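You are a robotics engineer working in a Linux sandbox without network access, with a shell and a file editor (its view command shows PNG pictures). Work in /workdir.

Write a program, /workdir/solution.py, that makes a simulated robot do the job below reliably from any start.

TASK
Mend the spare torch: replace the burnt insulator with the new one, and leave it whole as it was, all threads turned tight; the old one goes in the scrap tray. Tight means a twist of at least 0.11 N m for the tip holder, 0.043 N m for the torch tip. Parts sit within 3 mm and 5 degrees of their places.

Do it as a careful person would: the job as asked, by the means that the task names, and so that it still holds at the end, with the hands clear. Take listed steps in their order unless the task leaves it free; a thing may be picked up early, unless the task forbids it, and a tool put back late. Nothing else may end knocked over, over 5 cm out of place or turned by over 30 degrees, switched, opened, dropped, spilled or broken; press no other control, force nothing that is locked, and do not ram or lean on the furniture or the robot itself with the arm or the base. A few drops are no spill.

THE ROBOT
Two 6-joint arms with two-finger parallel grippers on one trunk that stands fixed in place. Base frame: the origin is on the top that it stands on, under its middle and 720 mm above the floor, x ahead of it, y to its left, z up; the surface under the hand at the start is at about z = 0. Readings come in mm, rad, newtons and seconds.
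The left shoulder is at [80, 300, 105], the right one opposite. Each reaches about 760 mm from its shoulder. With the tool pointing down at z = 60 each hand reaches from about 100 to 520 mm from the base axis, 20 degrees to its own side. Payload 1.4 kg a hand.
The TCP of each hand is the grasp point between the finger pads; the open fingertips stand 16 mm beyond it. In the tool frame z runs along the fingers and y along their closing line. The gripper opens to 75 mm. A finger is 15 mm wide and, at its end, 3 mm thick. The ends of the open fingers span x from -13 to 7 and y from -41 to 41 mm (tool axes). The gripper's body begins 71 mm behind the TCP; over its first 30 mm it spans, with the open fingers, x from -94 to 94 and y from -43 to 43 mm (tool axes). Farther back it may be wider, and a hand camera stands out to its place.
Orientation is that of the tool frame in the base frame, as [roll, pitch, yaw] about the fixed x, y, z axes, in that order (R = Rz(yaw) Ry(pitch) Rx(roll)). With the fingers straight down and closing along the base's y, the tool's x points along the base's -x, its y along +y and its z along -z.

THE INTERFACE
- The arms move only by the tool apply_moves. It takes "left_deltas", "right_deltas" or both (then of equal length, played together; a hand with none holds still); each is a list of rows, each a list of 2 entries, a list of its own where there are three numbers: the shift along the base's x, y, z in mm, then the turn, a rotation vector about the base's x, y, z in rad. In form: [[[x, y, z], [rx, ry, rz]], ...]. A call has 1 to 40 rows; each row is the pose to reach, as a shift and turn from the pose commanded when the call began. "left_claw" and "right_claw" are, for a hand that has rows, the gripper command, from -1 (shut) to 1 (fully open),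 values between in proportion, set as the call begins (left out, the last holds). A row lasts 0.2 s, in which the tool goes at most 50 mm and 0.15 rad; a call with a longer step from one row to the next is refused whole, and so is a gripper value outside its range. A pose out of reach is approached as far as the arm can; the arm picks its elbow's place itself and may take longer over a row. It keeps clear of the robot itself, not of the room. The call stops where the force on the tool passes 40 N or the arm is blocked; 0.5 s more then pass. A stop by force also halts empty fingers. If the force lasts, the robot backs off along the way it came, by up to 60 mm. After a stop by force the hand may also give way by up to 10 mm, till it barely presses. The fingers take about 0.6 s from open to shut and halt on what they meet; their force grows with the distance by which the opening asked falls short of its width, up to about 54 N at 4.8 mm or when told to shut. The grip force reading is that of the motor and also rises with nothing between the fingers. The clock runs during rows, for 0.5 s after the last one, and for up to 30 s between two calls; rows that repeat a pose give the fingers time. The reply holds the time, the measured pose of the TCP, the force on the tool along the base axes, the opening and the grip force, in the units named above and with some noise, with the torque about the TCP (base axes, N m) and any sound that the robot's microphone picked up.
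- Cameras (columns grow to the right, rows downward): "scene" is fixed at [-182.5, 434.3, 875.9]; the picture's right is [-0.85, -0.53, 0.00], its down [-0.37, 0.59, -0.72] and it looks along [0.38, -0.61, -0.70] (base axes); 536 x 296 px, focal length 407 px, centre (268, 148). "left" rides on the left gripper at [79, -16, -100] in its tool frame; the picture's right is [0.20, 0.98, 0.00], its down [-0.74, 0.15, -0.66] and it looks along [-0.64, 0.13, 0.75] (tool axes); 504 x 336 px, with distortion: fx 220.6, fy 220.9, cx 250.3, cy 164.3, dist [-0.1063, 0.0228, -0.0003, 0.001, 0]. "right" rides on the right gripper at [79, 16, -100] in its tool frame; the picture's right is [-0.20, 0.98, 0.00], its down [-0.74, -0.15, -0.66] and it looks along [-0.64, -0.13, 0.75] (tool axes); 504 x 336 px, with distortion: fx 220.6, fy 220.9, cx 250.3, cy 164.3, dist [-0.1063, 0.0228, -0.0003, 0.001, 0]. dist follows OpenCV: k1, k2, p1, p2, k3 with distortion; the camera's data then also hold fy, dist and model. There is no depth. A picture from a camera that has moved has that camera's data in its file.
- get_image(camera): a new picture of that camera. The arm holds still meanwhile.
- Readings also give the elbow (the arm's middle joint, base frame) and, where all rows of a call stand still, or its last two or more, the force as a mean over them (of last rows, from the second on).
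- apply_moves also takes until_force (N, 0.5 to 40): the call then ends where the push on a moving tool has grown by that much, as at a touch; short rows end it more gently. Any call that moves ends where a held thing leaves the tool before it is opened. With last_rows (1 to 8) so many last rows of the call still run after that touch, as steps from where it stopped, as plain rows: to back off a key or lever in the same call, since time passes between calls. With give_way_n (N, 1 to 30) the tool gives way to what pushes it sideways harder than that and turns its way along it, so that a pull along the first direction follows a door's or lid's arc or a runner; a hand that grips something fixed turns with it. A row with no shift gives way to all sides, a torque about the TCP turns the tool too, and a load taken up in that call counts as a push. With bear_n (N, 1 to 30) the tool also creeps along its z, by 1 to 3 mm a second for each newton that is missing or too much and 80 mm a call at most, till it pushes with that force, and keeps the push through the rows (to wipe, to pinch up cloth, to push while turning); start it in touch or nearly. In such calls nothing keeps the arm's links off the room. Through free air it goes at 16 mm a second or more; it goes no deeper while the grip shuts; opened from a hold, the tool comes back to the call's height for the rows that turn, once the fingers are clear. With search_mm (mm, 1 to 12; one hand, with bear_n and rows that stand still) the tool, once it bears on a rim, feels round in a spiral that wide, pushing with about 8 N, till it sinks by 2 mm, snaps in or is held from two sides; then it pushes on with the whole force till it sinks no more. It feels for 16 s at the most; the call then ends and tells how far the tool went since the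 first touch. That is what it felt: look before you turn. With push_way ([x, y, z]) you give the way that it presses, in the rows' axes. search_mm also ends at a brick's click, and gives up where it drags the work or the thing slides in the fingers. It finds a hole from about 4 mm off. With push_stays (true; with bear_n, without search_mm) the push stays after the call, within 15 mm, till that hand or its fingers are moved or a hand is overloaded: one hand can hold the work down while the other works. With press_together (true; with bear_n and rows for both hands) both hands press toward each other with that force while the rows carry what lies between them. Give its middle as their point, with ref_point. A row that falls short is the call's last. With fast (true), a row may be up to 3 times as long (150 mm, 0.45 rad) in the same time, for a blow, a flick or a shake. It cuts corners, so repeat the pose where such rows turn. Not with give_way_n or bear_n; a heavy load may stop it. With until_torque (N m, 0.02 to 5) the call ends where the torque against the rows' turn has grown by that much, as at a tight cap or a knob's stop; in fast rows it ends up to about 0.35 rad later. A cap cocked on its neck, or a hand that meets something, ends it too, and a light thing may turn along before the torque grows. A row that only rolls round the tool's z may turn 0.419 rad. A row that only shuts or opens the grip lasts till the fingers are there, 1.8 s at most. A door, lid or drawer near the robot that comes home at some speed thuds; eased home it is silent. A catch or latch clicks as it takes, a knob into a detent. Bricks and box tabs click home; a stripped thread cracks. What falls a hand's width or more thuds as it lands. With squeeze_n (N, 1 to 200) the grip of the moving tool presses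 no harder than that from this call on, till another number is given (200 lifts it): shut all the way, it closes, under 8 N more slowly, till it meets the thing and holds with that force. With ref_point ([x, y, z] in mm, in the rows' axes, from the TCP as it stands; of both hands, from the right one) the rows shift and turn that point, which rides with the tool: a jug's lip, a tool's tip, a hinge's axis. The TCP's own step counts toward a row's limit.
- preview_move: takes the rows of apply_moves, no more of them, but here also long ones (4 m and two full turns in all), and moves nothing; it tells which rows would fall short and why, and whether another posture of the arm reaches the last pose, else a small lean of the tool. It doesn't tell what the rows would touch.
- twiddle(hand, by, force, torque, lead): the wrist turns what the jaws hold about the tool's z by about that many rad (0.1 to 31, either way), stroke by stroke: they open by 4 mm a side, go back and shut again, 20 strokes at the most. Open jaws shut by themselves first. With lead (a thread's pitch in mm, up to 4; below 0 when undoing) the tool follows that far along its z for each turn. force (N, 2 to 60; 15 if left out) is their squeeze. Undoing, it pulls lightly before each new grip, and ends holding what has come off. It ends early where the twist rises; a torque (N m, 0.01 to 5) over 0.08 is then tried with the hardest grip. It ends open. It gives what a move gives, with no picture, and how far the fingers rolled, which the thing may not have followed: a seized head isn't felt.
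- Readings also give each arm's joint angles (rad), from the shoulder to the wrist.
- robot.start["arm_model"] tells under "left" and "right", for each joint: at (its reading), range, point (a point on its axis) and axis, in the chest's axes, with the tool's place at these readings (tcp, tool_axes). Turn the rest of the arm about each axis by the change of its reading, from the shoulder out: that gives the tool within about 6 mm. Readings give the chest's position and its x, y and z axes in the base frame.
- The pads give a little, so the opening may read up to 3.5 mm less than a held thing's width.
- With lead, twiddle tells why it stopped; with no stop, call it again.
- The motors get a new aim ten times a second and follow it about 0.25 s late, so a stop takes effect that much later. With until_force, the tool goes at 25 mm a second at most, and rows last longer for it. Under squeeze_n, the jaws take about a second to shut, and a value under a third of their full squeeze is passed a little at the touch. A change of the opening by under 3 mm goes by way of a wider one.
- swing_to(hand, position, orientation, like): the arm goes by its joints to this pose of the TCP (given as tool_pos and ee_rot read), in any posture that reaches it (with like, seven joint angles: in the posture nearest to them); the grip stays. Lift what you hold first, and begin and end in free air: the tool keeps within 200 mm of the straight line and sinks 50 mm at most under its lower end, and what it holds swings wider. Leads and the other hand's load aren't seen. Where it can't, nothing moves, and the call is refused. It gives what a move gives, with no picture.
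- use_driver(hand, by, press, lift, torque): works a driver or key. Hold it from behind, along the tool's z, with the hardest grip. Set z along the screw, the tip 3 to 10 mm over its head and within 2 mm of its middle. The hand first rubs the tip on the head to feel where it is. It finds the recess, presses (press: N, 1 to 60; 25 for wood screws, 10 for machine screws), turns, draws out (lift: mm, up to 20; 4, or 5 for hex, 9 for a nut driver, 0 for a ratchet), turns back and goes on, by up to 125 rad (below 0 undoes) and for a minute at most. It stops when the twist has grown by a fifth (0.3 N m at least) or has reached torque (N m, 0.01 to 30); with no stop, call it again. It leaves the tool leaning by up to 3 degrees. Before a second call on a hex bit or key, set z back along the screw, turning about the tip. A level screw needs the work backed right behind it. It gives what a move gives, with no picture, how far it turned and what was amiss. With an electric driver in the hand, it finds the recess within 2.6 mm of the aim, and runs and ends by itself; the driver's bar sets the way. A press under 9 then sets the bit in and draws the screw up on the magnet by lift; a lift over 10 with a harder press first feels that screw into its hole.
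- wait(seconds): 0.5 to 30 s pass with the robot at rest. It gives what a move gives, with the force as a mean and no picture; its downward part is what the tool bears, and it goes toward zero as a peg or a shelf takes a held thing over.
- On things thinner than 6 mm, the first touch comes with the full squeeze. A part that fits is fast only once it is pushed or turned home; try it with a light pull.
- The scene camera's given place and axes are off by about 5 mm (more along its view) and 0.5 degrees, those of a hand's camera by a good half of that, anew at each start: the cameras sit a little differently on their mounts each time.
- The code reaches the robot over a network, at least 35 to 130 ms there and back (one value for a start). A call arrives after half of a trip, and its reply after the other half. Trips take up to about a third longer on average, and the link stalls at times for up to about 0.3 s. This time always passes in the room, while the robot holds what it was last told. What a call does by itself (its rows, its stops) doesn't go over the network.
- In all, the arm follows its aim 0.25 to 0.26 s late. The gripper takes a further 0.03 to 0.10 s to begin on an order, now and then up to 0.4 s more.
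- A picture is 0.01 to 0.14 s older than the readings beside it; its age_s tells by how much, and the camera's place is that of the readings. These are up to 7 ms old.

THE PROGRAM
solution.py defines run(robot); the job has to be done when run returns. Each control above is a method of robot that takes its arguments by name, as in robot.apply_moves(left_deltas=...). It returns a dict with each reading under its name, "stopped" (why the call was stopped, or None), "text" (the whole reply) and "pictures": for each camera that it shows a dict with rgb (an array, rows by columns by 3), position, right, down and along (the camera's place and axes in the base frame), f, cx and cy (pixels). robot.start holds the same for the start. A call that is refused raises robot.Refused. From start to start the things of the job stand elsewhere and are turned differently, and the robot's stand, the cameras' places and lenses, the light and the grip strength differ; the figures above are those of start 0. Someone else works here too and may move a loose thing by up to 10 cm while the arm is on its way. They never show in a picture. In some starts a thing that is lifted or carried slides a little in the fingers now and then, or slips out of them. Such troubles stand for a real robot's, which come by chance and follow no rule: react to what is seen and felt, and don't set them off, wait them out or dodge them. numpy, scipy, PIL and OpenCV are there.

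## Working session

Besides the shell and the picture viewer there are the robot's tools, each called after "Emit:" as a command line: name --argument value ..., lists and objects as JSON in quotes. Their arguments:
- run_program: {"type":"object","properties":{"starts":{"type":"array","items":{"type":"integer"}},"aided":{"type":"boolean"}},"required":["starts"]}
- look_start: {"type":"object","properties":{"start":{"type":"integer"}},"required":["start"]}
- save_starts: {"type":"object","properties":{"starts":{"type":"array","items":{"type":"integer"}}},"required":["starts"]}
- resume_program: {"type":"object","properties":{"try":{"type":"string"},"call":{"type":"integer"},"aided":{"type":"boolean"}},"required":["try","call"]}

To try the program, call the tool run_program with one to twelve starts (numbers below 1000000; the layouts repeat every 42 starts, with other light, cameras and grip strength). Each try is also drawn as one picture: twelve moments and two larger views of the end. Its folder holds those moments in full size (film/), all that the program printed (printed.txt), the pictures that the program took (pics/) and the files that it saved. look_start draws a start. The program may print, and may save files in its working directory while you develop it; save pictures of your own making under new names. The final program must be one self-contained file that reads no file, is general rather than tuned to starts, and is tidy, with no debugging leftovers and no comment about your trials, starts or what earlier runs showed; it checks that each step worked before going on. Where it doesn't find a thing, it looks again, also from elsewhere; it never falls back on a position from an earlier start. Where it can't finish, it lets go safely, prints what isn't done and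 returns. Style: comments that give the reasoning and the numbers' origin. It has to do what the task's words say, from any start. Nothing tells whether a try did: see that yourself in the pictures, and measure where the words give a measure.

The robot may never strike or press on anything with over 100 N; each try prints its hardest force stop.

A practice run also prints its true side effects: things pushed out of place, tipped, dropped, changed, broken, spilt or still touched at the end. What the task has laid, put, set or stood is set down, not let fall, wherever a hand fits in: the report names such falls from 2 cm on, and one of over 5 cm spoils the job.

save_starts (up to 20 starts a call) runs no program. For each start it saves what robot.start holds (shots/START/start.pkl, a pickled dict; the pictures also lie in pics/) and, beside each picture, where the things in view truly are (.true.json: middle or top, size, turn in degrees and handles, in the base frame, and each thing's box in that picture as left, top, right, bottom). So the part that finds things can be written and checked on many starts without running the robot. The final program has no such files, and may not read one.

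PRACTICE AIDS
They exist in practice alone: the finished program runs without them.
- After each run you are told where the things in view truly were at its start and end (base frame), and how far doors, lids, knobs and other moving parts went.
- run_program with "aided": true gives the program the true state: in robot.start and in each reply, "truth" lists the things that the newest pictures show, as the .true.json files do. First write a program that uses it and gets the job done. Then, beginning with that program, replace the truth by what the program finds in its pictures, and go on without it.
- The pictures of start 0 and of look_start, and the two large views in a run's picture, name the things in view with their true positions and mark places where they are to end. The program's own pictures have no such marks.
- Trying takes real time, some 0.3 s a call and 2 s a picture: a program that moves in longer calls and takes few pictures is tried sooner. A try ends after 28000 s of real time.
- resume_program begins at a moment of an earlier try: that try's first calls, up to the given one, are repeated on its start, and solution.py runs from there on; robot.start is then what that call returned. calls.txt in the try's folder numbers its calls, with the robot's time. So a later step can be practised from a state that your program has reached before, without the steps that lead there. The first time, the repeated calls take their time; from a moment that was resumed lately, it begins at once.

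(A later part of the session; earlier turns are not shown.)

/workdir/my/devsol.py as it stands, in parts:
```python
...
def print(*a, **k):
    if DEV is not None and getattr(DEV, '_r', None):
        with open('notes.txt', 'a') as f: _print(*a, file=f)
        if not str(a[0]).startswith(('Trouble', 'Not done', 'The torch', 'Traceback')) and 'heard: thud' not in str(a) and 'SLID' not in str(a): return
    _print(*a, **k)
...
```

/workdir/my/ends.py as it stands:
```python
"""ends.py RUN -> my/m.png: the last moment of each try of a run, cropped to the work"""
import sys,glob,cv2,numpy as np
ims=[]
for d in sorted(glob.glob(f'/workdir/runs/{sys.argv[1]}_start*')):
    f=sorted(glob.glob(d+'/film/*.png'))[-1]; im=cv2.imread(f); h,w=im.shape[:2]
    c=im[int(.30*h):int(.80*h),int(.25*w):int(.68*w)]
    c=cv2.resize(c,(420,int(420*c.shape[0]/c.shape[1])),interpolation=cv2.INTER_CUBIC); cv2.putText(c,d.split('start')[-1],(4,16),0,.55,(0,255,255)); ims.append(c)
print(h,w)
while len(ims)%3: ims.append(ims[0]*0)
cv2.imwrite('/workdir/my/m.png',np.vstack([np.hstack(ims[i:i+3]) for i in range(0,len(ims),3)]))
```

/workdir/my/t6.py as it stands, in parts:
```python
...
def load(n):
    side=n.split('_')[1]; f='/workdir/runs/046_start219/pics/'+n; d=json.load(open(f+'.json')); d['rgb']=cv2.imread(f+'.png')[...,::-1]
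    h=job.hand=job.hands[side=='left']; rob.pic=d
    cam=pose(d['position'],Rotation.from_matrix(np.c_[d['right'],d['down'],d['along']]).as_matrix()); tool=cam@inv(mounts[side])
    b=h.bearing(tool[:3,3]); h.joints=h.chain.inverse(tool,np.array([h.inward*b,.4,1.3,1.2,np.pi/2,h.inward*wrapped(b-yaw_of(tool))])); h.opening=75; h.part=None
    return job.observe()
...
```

```bash
cd /workdir && python my/ends.py 056 && for d in runs/056_start*; do cmp $d/solution.py solution.py && echo "$d: $(tr '\n' '|' < $d/printed.txt)"; done
```

```text
400 640
runs/056_start241: Trouble in fitting the new insulator: the new insulator is not where it was.|The torch is mended.|
runs/056_start242: Trouble in fitting the new insulator: the new insulator is not where it was.|The torch is mended.|
runs/056_start244: The torch is mended.|
runs/056_start245: The torch is mended.|
runs/056_start247: The torch is mended.|
runs/056_start250: The torch is mended.|
runs/056_start252: Trouble in fitting the gas diffuser: the gas diffuser is not where it was.|The torch is mended.|
runs/056_start253: The torch is mended.|
runs/056_start257: Trouble in taking the nozzle off: the right hand was stopped (stopped in row 22 (right hand): the held thing left the tool; the commanded pose is now the measured one).|Trouble in fitting the nozzle: the nozzle is not where it was.|The torch is mended.|
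runs/056_start262: The torch is mended.|
runs/056_start264: The torch is mended.|
runs/056_start266: Trouble in screwing the tip holder tight: the right hand was stopped (stopped in row 9 (right hand): the held thing left the tool; the commanded pose is now the measured one).|The torch is mended.|
```

View /workdir/my/m.png

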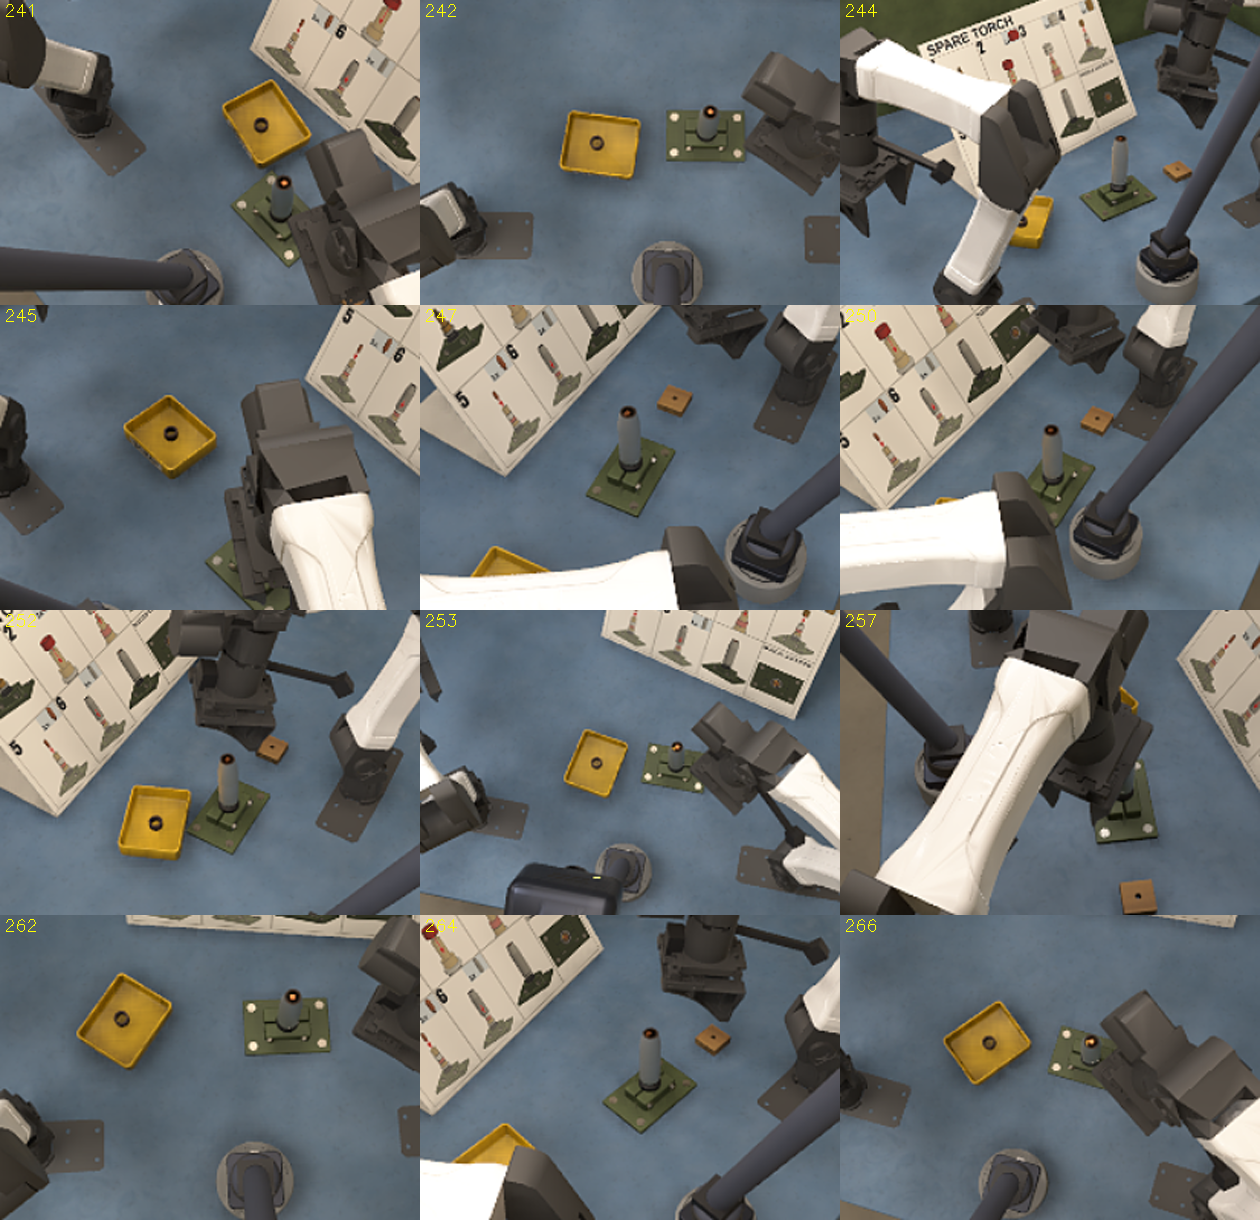

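```bash
cd /workdir && head -5 runs/056_start257/calls.txt | cut -c1-300; for d in runs/056_start*; do echo "== $d"; grep -n -i 'twiddle\|until_torque' $d/calls.txt | cut -c1-260 | tail -8; done
```

```text
1 1.4 s apply_moves
2 3.7 s apply_moves
3 5.9 s apply_moves
4 7.4 s apply_moves
5 8.8 s apply_moves
== runs/056_start241
== runs/056_start242
== runs/056_start244
== runs/056_start245
== runs/056_start247
== runs/056_start250
== runs/056_start252
== runs/056_start253
== runs/056_start257
== runs/056_start262
== runs/056_start264
== runs/056_start266
```

```bash
cd /workdir && python - <<'E'
import glob,cv2,numpy as np
ims=[]
for s in (245,250,257):
    fs=[f for f in sorted(glob.glob(f'runs/056_start{s}/pics/*.png')) if 'scene' not in f]
    for f in (fs[-12],fs[-1]):
        c=cv2.imread(f)[::-1,::-1].copy(); cv2.putText(c,f'{s} '+f.split('/')[-1],(4,16),0,.55,(0,255,255)); ims.append(c)
cv2.imwrite('my/m2.png',np.vstack([np.hstack(ims[i:i+2]) for i in range(0,6,2)]))
E
```

```text
(no output)
```

View /workdir/my/m2.png

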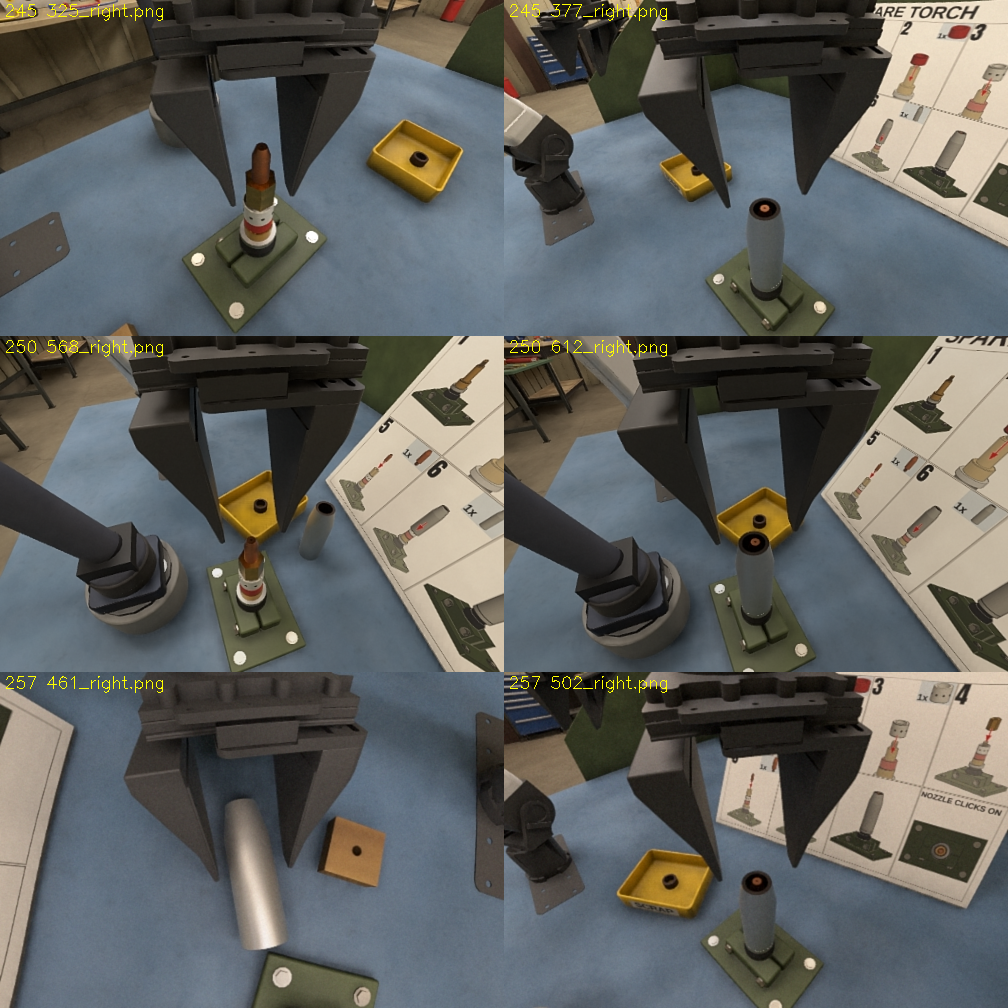

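```bash
cd /workdir && grep -n -i 'torque\|twist\|tight' solution.py | cut -c1-140; ls -ld --time-style=full-iso solution.py runs/055* runs/056_start*/printed.txt
```

```text
174:    """The tip is never taken out of its holder, only tried for tightness."""
637:        if stopped and not ('until_torque' in options and 'torque' in stopped):
1381:                twist = abs(wrapped(yaw_of(low) - bearing))
1382:                found.append((clearance - 3 * twist - 8 * doubts, yaw))
1388:        Merit is mm of clearance, less something for a twisted or leaning wrist, for a change of
1639:            tight, usual = (Room(self.bench.relief(hand, [part], near)) for near in (True, False))
1646:                way = (low, tight), (pose(far * outward) @ low, tight), (raised(low, 45), usual)
1648:                twist = abs(wrapped(yaw - hand.bearing(bore)))
1649:                merit = clearance + far / 2 - 10 * (abs(swing) + self.failures(low)) - 3 * twist
1864:    def twist(self, part, angle, torque, step):
1865:        """Turn a pinched part clockwise, bearing on it.  Returns whether it took the torque."""
1868:        stopped = hand.follow(path, free=False, until_torque=torque)
1930:            stopped, yaw = self.twist(part, yaw - first, 0.25, 0.11), last
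1933:            if stopped and part.place[2, 3] < part.seat + 1 and self.twist(part, 0.5, 0.25, 0.03):
1935:        raise Trouble('the tip holder does not turn tight')
1945:            if self.twist(part, np.pi / 3, 0.1, 0.03):
1948:        raise Trouble('the torch tip does not turn tight')
1969:                ('screwing the tip holder tight', self.fit_holder),
1970:                ('making sure that the tip is tight', self.try_tip),
drwxr-xr-x 4 agent agent   4096 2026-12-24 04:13:25.440762611 +0000 runs/055_start173
-rw-r--r-- 1 agent agent     98 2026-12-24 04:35:40.164702670 +0000 runs/056_start241/printed.txt
-rw-r--r-- 1 agent agent     98 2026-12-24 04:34:13.188706576 +0000 runs/056_start242/printed.txt
-rw-r--r-- 1 agent agent     21 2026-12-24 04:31:36.528713612 +0000 runs/056_start244/printed.txt
-rw-r--r-- 1 agent agent     21 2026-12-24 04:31:20.708714322 +0000 runs/056_start245/printed.txt
-rw-r--r-- 1 agent agent     21 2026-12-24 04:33:04.552709659 +0000 runs/056_start247/printed.txt
-rw-r--r-- 1 agent agent     21 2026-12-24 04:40:07.761326254 +0000 runs/056_start250/printed.txt
-rw-r--r-- 1 agent agent     96 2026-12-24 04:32:32.632790507 +0000 runs/056_start252/printed.txt
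-rw-r--r-- 1 agent agent     21 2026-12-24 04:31:08.980714849 +0000 runs/056_start253/printed.txt
-rw-r--r-- 1 agent agent    253 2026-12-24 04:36:58.504699152 +0000 runs/056_start257/printed.txt
-rw-r--r-- 1 agent agent     21 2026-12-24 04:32:01.208712503 +0000 runs/056_start262/printed.txt
-rw-r--r-- 1 agent agent     21 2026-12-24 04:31:06.628714955 +0000 runs/056_start264/printed.txt
-rw-r--r-- 1 agent agent    197 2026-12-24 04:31:42.200713357 +0000 runs/056_start266/printed.txt
-rw-r--r-- 1 agent agent 100999 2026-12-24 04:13:59.230788739 +0000 solution.py
```

```bash
cd /workdir && ls runs | sed 's/.*start//' | sort -n | uniq | tr '\n' ' '; echo; ls shots | sort -n | tr '\n' ' '; echo; python -c "
u=[241,242,244,245,247,250,252,253,257,262,264,266]; print(sorted(x%42 for x in u))"; sed -n 1855,2030p solution.py
```

```text
0 1 2 3 5 6 9 12 16 20 39 43 46 48 49 50 51 57 59 60 64 66 69 71 73 74 76 77 79 83 88 91 92 93 100 102 105 106 108 113 115 116 121 124 135 166 168 169 170 171 173 174 178 179 180 181 182 183 187 188 191 193 194 196 198 201 204 206 207 214 217 218 219 226 227 228 231 232 234 237 239 241 242 244 245 247 250 252 253 257 262 264 266 
0 1 2 3 4 5 6 7 8 9 10 11 12 14 15 16 17 18 19 20 21 22 23 24 25 26 27 28 29 30 31 32 33 34 35 36 37 38 39 40 41 55 
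[0, 1, 5, 10, 12, 14, 31, 32, 34, 35, 37, 40]
            # Aiming 2 mm high pulls with 2 N as it turns; the 6 mm after that are the test.
            path = self.arc(last - first, lead + 2)
            end = hand.pose_at(path[-1])
            hand.follow(path + hand.line(end, raised(end, 6), 3), free=False)
            if hand.pose[2, 3] - before > lead + 4.5:
                return self.lift(part, hold)
            view = self.wind_back(part, first)
        raise Trouble('the tip holder does not come off')

    def twist(self, part, angle, torque, step):
        """Turn a pinched part clockwise, bearing on it.  Returns whether it took the torque."""
        hand = self.hand
        path = self.arc(-angle, -PITCH * angle / (2 * np.pi) - 3, step)
        stopped = hand.follow(path, free=False, until_torque=torque)
        return stopped is not None

    # The steps.  Each can be begun again after a mishap.

    def lay_aside(self, part):
        hand = self.nearest_hand(self.bench.torch)
        if self.bench.on_torch(part.place):
            self.get_ready(hand)
            if part is self.holder:
                self.unscrew()
            else:
                self.fetch(part, [hand])
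            self.park()

    def scrap(self):
        bench = self.bench
        if bench.tray is None:
            self.find_tray()
        self.fetch(self.burnt, self.hands, [raised(bench.tray, TRAY_FLOOR)])
        for _ in range(3):
            planned = bench.tray
            yaw, view = self.bring(raised(planned, TRAY_FLOOR))
            if not self.spot_tray(view):
                break
            if norm(gap(planned, bench.tray)[:2]) < 12:
                return self.set_down(raised(planned, TRAY_FLOOR), yaw)
        bench.tray = None
        raise Trouble('the scrap tray is not where it was')

    def leave_seated(self, part):
        """Let go of a part on the torch, and see that it is at the height of its seat."""
        part.place = self.bench.seat(part.seat)
        self.let_go(part)
        height = self.height_on_torch(self.observe(), part)
        if height > part.seat + 2.5:
            part.place = self.bench.seat(height)
            raise Trouble(f'the {part.name} stands {height - part.seat:.0f} mm off its seat')

    def fit_ring(self, part):
        self.fetch(part, self.hands, [self.bench.seat(part.seat)])
        if self.put_on(part.seat) > part.seat + 4:
            raise Trouble(f'the {part.name} does not go down to its seat')
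        self.leave_seated(part)

    def fit_holder(self):
        part, bench = self.holder, self.bench
        hand = self.nearest_hand(bench.torch)
        if bench.on_torch(part.place) and part.place[2, 3] < THREAD_START + 2:
            self.get_ready(hand)
            first, last = self.stroke(part)
            yaw = last
            self.reach_round(part, yaw, holding(part, 0))
            self.pinch(part, yaw)
        else:
            self.fetch(part, [hand], [bench.seat(THREAD_START)], leans=[0])
            first, last = self.stroke(part)
            yaw = last - 0.4            # to rock the part, the wrist must be free to roll both ways
            self.put_on(THREAD_START, yaw)
            part.place, hand.part = bench.seat(THREAD_START), None
            hand.relax()
        for _ in range(int(2 * (THREAD_START - part.seat) / PITCH * 2 * np.pi / (last - first))):
            stopped, yaw = self.twist(part, yaw - first, 0.25, 0.11), last
            part.place = bench.seat(self.height_on_torch(self.wind_back(part, last), part))
            self.pinch(part, last)
            if stopped and part.place[2, 3] < part.seat + 1 and self.twist(part, 0.5, 0.25, 0.03):
                return self.leave_seated(part)
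        raise Trouble('the tip holder does not turn tight')

    def try_tip(self):
        part = self.tip
        part.place = self.bench.seat(part.seat)
        first, last = self.stroke(part)
        yaw = (first + last) / 2 + np.pi / 6
        self.reach_round(part, yaw, holding(part, 0))
        for _ in range(12):
            self.pinch(part, yaw)
            if self.twist(part, np.pi / 3, 0.1, 0.03):
                return self.let_go(part)
            self.wind_back(part, yaw)
        raise Trouble('the torch tip does not turn tight')

    def fit_nozzle(self):
        part, bench = self.nozzle, self.bench
        self.fetch(part, [self.nearest_hand(bench.torch)], [bench.seat(part.seat)])
        hand = self.hand
        self.put_on(part.seat)
        for force in 14, 5, 5:
            hand.press(force)
            if 'snap' in hand.reply['text']:
                return self.leave_seated(part)
        raise Trouble('the nozzle does not snap on')

    def steps(self):
        return [('finding the things', self.survey),
                ('taking the nozzle off', lambda: self.lay_aside(self.nozzle)),
                ('taking the tip holder off', lambda: self.lay_aside(self.holder)),
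                ('taking the gas diffuser off', lambda: self.lay_aside(self.diffuser)),
                ('scrapping the burnt insulator', self.scrap),
                ('fitting the new insulator', lambda: self.fit_ring(self.new)),
                ('fitting the gas diffuser', lambda: self.fit_ring(self.diffuser)),
                ('screwing the tip holder tight', self.fit_holder),
                ('making sure that the tip is tight', self.try_tip),
                ('fitting the nozzle', self.fit_nozzle),
                ('clearing the hands', self.draw_in)]

    def empty_hand(self):
        """After a mishap: put down what the hand still holds, or open it, and get it clear."""
        hand, part, bench = self.hand, self.hand.part, self.bench
        barred = "robot's body" in hand.reply['text'] and norm(hand.pose[:2, 3]) < 120
        hand.relax()
        if barred:      # so near the trunk, the robot allows only a move away from it
            with suppress(Trouble):
                hand.go(pose(12 * bench.outward(hand.pose[:3, 3]) + 6 * UP) @ hand.pose, tries=1)
        if part and hand.grips(part):
            return self.park()
        hand.part = None
        hand.open_to(hand.ajar)
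        if part and norm(self.foot()[:2] - bench.torch[:2, 3]) < 12:
            return self.seek_on_torch(part, 0.0)       # the fingers will tell if it is not there
        hand.go(raised(hand.pose, max(110 - hand.pose[2, 3], 0)), tries=1)

    def recover(self):
        """Get back to where a step can begin: the hand empty, and the place of each part known."""
        self.mishaps.append(self.hand.pose)
        self.empty_hand()
        if self.bench.torch is not None:
            lost = [part for part in self.bench.parts if part.place is None]
            for part in lost:
                self.find(part)
            if not lost:        # a fresh look may show more room
                for view, part in product(next(self.look_round()), self.bench.loose()):
                    fit = self.near_place(view, part, 15)
                    if fit.count > 45:
                        self.settle(part, fit, 0.7)

    def give_up(self):
        for action in self.empty_hand, self.empty_hand, self.stow:
            try:
                action()
            except Trouble as trouble:
                print(f'Trouble in letting go: {trouble}.')


def run(robot):
    job = Job(robot)
    steps = job.steps()
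    for index, (name, step) in enumerate(steps):
        for attempt in range(ATTEMPTS):
            try:
                if attempt:
                    job.recover()
                step()
                break
            except Trouble as trouble:
                print(f'Trouble in {name}: {trouble}.')
        else:
            job.give_up()
            print('Not done:', ', '.join(name for name, _ in steps[index:]))
            return
    print('The torch is mended.')
```

Emit:
run_program --starts '[296,297,300,305,307,309,313,317,319,322,324,335]'

```text
start 296: the program ran to its end; ended at 662 s after 324 calls; force stops 0; side effects: none; picture: runs/057_start296/film.png
truly, at the start (base frame, mm): torch nozzle middle [215.0, -105.0, 94.0], turned -90.0 degrees; scrap tray top [128.0, 2.0, 4.0], turned -94.0 degrees; leaflet middle [560.0, -157.0, 133.0], turned -96.0 degrees; scrap tray middle [128.0, 2.0, 14.0], turned -94.0 degrees
truly, at the end (base frame, mm): torch tip middle [215.0, -105.0, 123.0], turned -108.0 degrees; torch nozzle middle [215.0, -105.0, 94.0], turned -89.0 degrees; burnt insulator middle [129.0, 5.0, 10.0], turned -63.0 degrees; scrap tray top [128.0, 2.0, 4.0], turned -93.0 degrees; scrap tray middle [128.0, 2.0, 14.0], turned -93.0 degrees; leaflet middle [560.0, -157.0, 133.0], turned -96.0 degrees
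The torch is mended.

start 297: the program ran to its end; ended at 680 s after 337 calls; force stops 0; side effects: none; picture: runs/057_start297/film.png
truly, at the start (base frame, mm): torch nozzle middle [215.0, -155.0, 94.0], turned -90.0 degrees; scrap tray top [270.0, 85.0, 4.0], turned -90.0 degrees; scrap tray middle [270.0, 85.0, 14.0], turned -90.0 degrees; leaflet middle [524.0, -80.0, 133.0], turned -104.0 degrees
truly, at the end (base frame, mm): torch tip middle [215.0, -155.0, 122.0], turned -125.0 degrees; torch nozzle middle [215.0, -155.0, 94.0], turned -39.0 degrees; burnt insulator middle [274.0, 91.0, 10.0], turned -110.0 degrees; scrap tray top [270.0, 85.0, 4.0], turned -90.0 degrees; scrap tray middle [270.0, 85.0, 14.0], turned -90.0 degrees; leaflet middle [524.0, -80.0, 133.0], turned -104.0 degrees
The torch is mended.

start 300: the program ran to its end; ended at 683 s after 343 calls; force stops 0; side effects: none; picture: runs/057_start300/film.png
truly, at the start (base frame, mm): new insulator middle [319.0, 75.0, 6.0], turned -176.0 degrees; torch nozzle middle [215.0, -55.0, 94.0], turned -90.0 degrees; scrap tray top [270.0, 185.0, 4.0], turned -90.0 degrees; scrap tray middle [270.0, 185.0, 14.0], turned -90.0 degrees; leaflet middle [541.0, 43.0, 133.0], turned -71.0 degrees
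truly, at the end (base frame, mm): torch tip middle [215.0, -55.0, 123.0], turned 26.0 degrees; torch nozzle middle [214.0, -55.0, 94.0], turned -90.0 degrees; burnt insulator middle [277.0, 194.0, 10.0], turned -80.0 degrees; scrap tray top [270.0, 185.0, 4.0], turned -90.0 degrees; scrap tray middle [270.0, 185.0, 14.0], turned -90.0 degrees
The torch is mended.

start 305: the program ran to its end; ended at 680 s after 329 calls; force stops 0; side effects: none; picture: runs/057_start305/film.png
truly, at the start (base frame, mm): new insulator middle [233.0, -248.0, 6.0], turned 27.0 degrees; torch nozzle middle [215.0, -155.0, 94.0], turned -90.0 degrees; scrap tray top [193.0, 67.0, 4.0], turned 79.0 degrees; leaflet middle [450.0, -252.0, 133.0], turned -93.0 degrees; scrap tray middle [193.0, 67.0, 14.0], turned 79.0 degrees
truly, at the end (base frame, mm): torch tip middle [215.0, -155.0, 123.0], turned -27.0 degrees; torch nozzle middle [214.0, -156.0, 94.0], turned -90.0 degrees; burnt insulator middle [197.0, 70.0, 10.0], turned -65.0 degrees; scrap tray top [193.0, 67.0, 4.0], turned 79.0 degrees; leaflet middle [450.0, -252.0, 133.0], turned -93.0 degrees; scrap tray middle [193.0, 67.0, 14.0], turned 79.0 degrees
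Trouble in fitting the gas diffuser: the gas diffuser is not where it was.
The torch is mended.

start 307: the simulator could not run this start; take another

start 309: the program ran to its end; ended at 663 s after 323 calls; force stops 0; side effects: none; picture: runs/057_start309/film.png
truly, at the start (base frame, mm): new insulator middle [189.0, -183.0, 6.0], turned 88.0 degrees; torch nozzle middle [165.0, -105.0, 94.0], turned -90.0 degrees; scrap tray top [168.0, 105.0, 4.0], turned 178.0 degrees; leaflet middle [526.0, -167.0, 133.0], turned -89.0 degrees; scrap tray middle [168.0, 105.0, 14.0], turned 178.0 degrees
truly, at the end (base frame, mm): torch tip middle [165.0, -105.0, 123.0], turned 21.0 degrees; torch nozzle middle [165.0, -105.0, 94.0], turned -90.0 degrees; burnt insulator middle [170.0, 110.0, 10.0], turned -68.0 degrees; scrap tray top [168.0, 105.0, 4.0], turned 178.0 degrees; scrap tray middle [168.0, 105.0, 14.0], turned 178.0 degrees; leaflet middle [526.0, -167.0, 133.0], turned -89.0 degrees
The torch is mended.

start 313: the program ran to its end; ended at 689 s after 323 calls; force stops 0; side effects: none; picture: runs/057_start313/film.png
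truly, at the start (base frame, mm): new insulator middle [267.0, 142.0, 6.0], turned 173.0 degrees; torch nozzle middle [215.0, -55.0, 94.0], turned -90.0 degrees; scrap tray top [127.0, 28.0, 4.0], turned 92.0 degrees; leaflet middle [558.0, -155.0, 133.0], turned -91.0 degrees; scrap tray middle [127.0, 28.0, 14.0], turned 92.0 degrees
truly, at the end (base frame, mm): torch nozzle middle [215.0, -55.0, 94.0], turned -91.0 degrees; burnt insulator middle [129.0, 34.0, 10.0], turned -61.0 degrees; scrap tray top [127.0, 28.0, 4.0], turned 92.0 degrees; scrap tray middle [127.0, 28.0, 14.0], turned 92.0 degrees; leaflet middle [558.0, -155.0, 133.0], turned -91.0 degrees
The torch is mended.

start 317: the program ran to its end; ended at 730 s after 349 calls; force stops 0; side effects: none; picture: runs/057_start317/film.png
truly, at the start (base frame, mm): new insulator middle [151.0, -38.0, 6.0], turned 172.0 degrees; torch nozzle middle [215.0, -105.0, 94.0], turned -90.0 degrees; scrap tray top [230.0, 120.0, 4.0], turned -77.0 degrees; scrap tray middle [230.0, 120.0, 14.0], turned -77.0 degrees; leaflet middle [575.0, -48.0, 133.0], turned -82.0 degrees
truly, at the end (base frame, mm): torch tip middle [215.0, -105.0, 123.0], turned 10.0 degrees; torch nozzle middle [215.0, -105.0, 94.0], turned -88.0 degrees; burnt insulator middle [231.0, 126.0, 10.0], turned -116.0 degrees; scrap tray top [230.0, 120.0, 4.0], turned -77.0 degrees; scrap tray middle [230.0, 120.0, 14.0], turned -77.0 degrees; leaflet middle [575.0, -48.0, 133.0], turned -82.0 degrees
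Trouble in screwing the tip holder tight: the tip holder slipped out of the fingers.
The torch is mended.

start 319: the program ran to its end; ended at 672 s after 335 calls; force stops 0; side effects: none; picture: runs/057_start319/film.png
truly, at the start (base frame, mm): new insulator middle [128.0, -109.0, 6.0], turned 46.0 degrees; torch nozzle middle [215.0, -155.0, 94.0], turned -90.0 degrees; scrap tray top [156.0, 62.0, 4.0], turned 97.0 degrees; leaflet middle [475.0, -76.0, 133.0], turned -71.0 degrees; scrap tray middle [156.0, 62.0, 14.0], turned 97.0 degrees
truly, at the end (base frame, mm): torch tip middle [215.0, -155.0, 123.0], turned -118.0 degrees; torch nozzle middle [215.0, -155.0, 94.0], turned -105.0 degrees; burnt insulator middle [156.0, 65.0, 10.0], turned -44.0 degrees; scrap tray top [156.0, 62.0, 4.0], turned 97.0 degrees; scrap tray middle [156.0, 62.0, 14.0], turned 97.0 degrees; leaflet middle [475.0, -76.0, 133.0], turned -71.0 degrees
The torch is mended.

start 322: the program ran to its end; ended at 670 s after 321 calls; force stops 1, the hardest at 40 N; side effects: none; picture: runs/057_start322/film.png
truly, at the start (base frame, mm): new insulator middle [254.0, -23.0, 6.0], turned 157.0 degrees; torch nozzle middle [215.0, -155.0, 94.0], turned -90.0 degrees; scrap tray top [160.0, 61.0, 4.0], turned -96.0 degrees; leaflet middle [533.0, -144.0, 133.0], turned -100.0 degrees; scrap tray middle [160.0, 61.0, 14.0], turned -96.0 degrees
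truly, at the end (base frame, mm): torch tip middle [215.0, -155.0, 123.0], turned -24.0 degrees; torch nozzle middle [215.0, -155.0, 94.0], turned -91.0 degrees; burnt insulator middle [162.0, 66.0, 10.0], turned -61.0 degrees; scrap tray top [160.0, 61.0, 4.0], turned -96.0 degrees; scrap tray middle [160.0, 61.0, 14.0], turned -96.0 degrees; leaflet middle [533.0, -144.0, 133.0], turned -100.0 degrees
The torch is mended.

start 324: the program ran to its end; ended at 674 s after 313 calls; force stops 0; side effects: none; picture: runs/057_start324/film.png
truly, at the start (base frame, mm): new insulator middle [103.0, 26.0, 6.0], turned 78.0 degrees; torch nozzle middle [215.0, -105.0, 94.0], turned -90.0 degrees; scrap tray top [254.0, 94.0, 4.0], turned 111.0 degrees; leaflet middle [455.0, -106.0, 133.0], turned -96.0 degrees; scrap tray middle [254.0, 94.0, 14.0], turned 111.0 degrees
truly, at the end (base frame, mm): torch tip middle [215.0, -105.0, 123.0], turned -16.0 degrees; torch nozzle middle [215.0, -105.0, 94.0], turned -89.0 degrees; burnt insulator middle [259.0, 101.0, 10.0], turned -125.0 degrees; scrap tray top [254.0, 94.0, 4.0], turned 111.0 degrees; leaflet middle [455.0, -106.0, 133.0], turned -96.0 degrees; scrap tray middle [254.0, 94.0, 14.0], turned 111.0 degrees
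The torch is mended.

start 335: the program ran to its end; ended at 706 s after 325 calls; force stops 0; side effects: none; picture: runs/057_start335/film.png
truly, at the start (base frame, mm): new insulator middle [143.0, -79.0, 6.0], turned 14.0 degrees; torch nozzle middle [215.0, -55.0, 94.0], turned -90.0 degrees; scrap tray top [198.0, 84.0, 4.0], turned 125.0 degrees; scrap tray middle [198.0, 84.0, 14.0], turned 125.0 degrees; leaflet middle [452.0, 64.0, 133.0], turned -80.0 degrees
truly, at the end (base frame, mm): torch nozzle middle [215.0, -55.0, 94.0], turned -98.0 degrees; burnt insulator middle [204.0, 93.0, 10.0], turned -107.0 degrees; scrap tray top [198.0, 84.0, 4.0], turned 125.0 degrees; scrap tray middle [198.0, 84.0, 14.0], turned 125.0 degrees; leaflet middle [452.0, 64.0, 133.0], turned -80.0 degrees
The torch is mended.
```

```bash
cd /workdir && grep -v 'apply_moves$\|get_image$\|preview_move$' runs/057_start322/calls.txt | cut -c1-200 | head -30; python - <<'E'
import glob,cv2,numpy as np,json,re
torch={296:(215,-105),297:(215,-155),300:(215,-55),305:(215,-155),309:(165,-105),313:(215,-55),317:(215,-105),319:(215,-155),322:(215,-155),324:(215,-105),335:(215,-55)}
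ims=[]
for s,(x,y) in torch.items():
    fs=[f for f in sorted(glob.glob(f'runs/057_start{s}/pics/*.png')) if 'scene' not in f]
    for f in (fs[-12],fs[-1]):
        d=json.load(open(f[:-4]+'.json')); q=np.array([d['right'],d['down'],d['along']])@(np.array([x,y,85.])-d['position'])
        u=d['f']*q[0]/q[2]+d['cx']; v=d['f']*q[1]/q[2]+d['cy']
        c=cv2.getRectSubPix(cv2.imread(f),(100,150),(float(u),float(v)))[::-1,::-1]
        c=cv2.resize(c,None,fx=2,fy=2,interpolation=cv2.INTER_CUBIC); cv2.putText(c,f'{s} '+f.split('/')[-1][:3],(4,16),0,.55,(0,255,255)); ims.append(c)
while len(ims)%6: ims.append(ims[0]*0)
cv2.imwrite('my/m2.png',np.vstack([np.hstack(ims[i:i+6]) for i in range(0,len(ims),6)]))
E
```

```text
(no output)
```

View /workdir/my/m2.png

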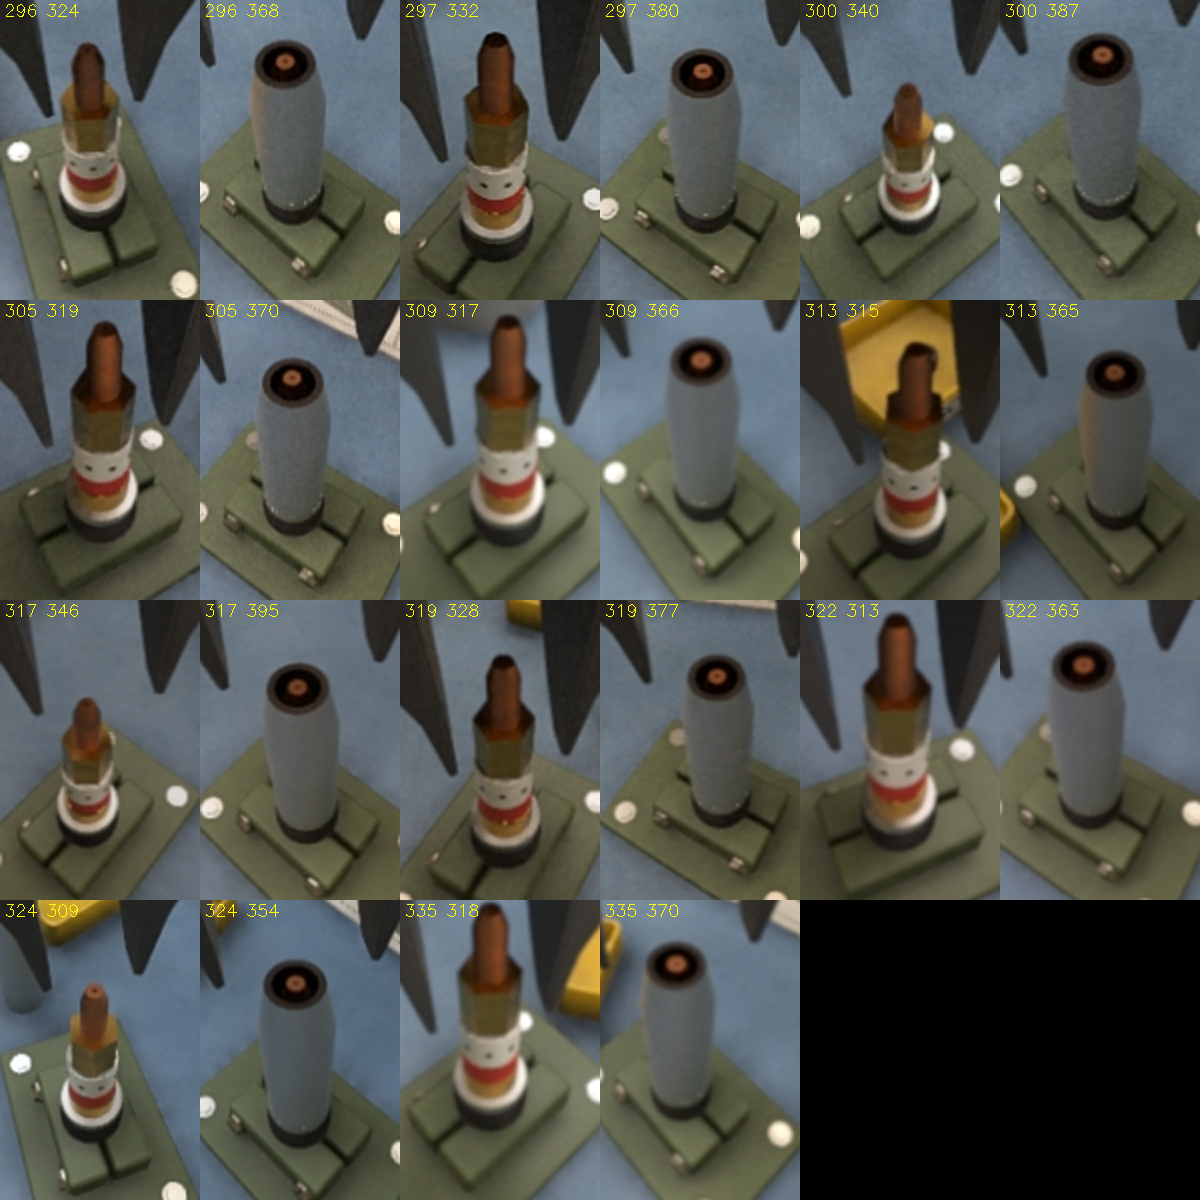

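View /workdir/runs/057_start322/film.png

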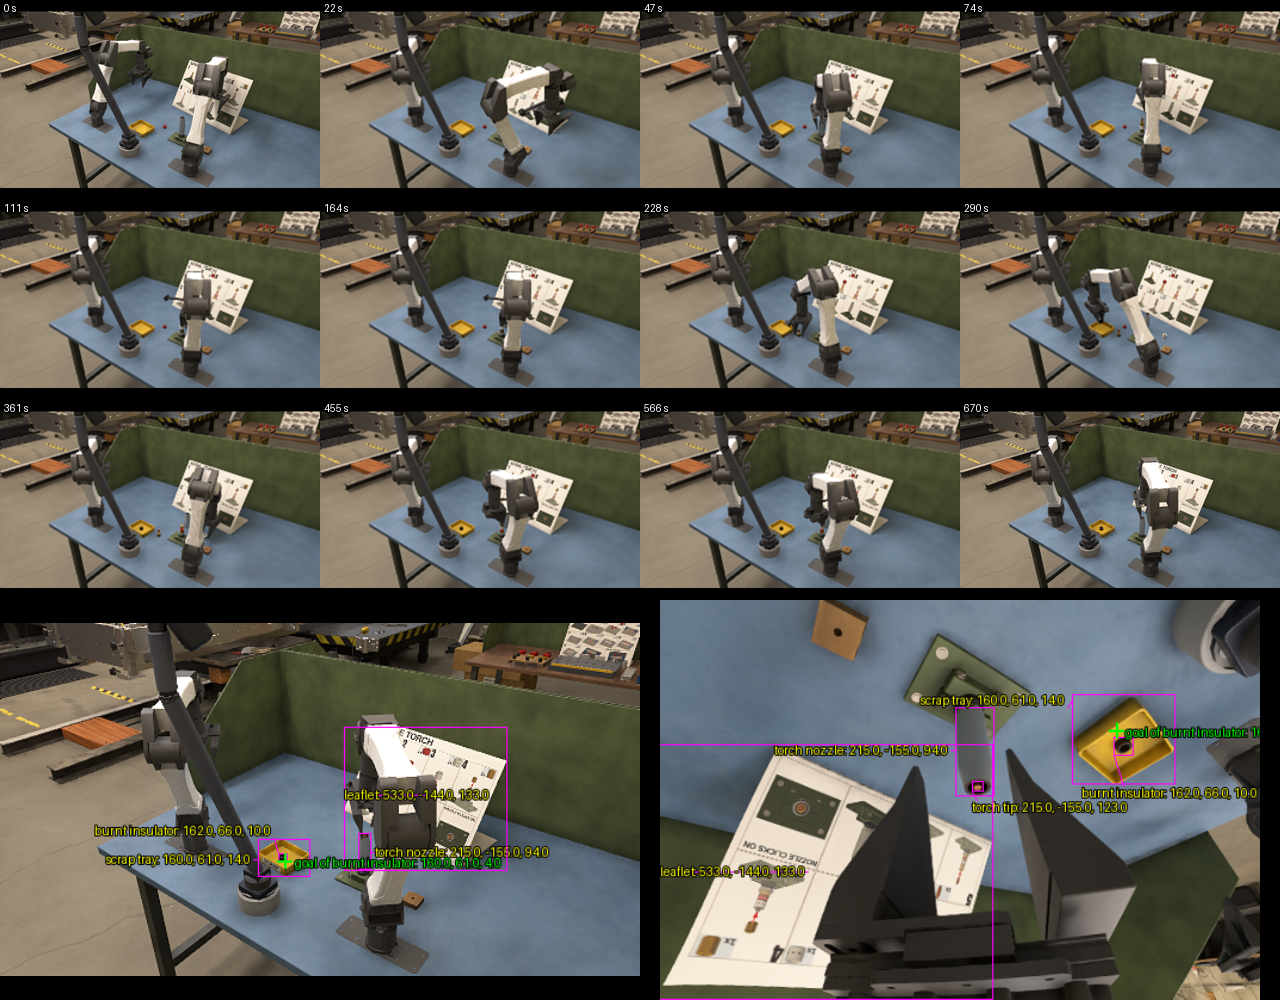

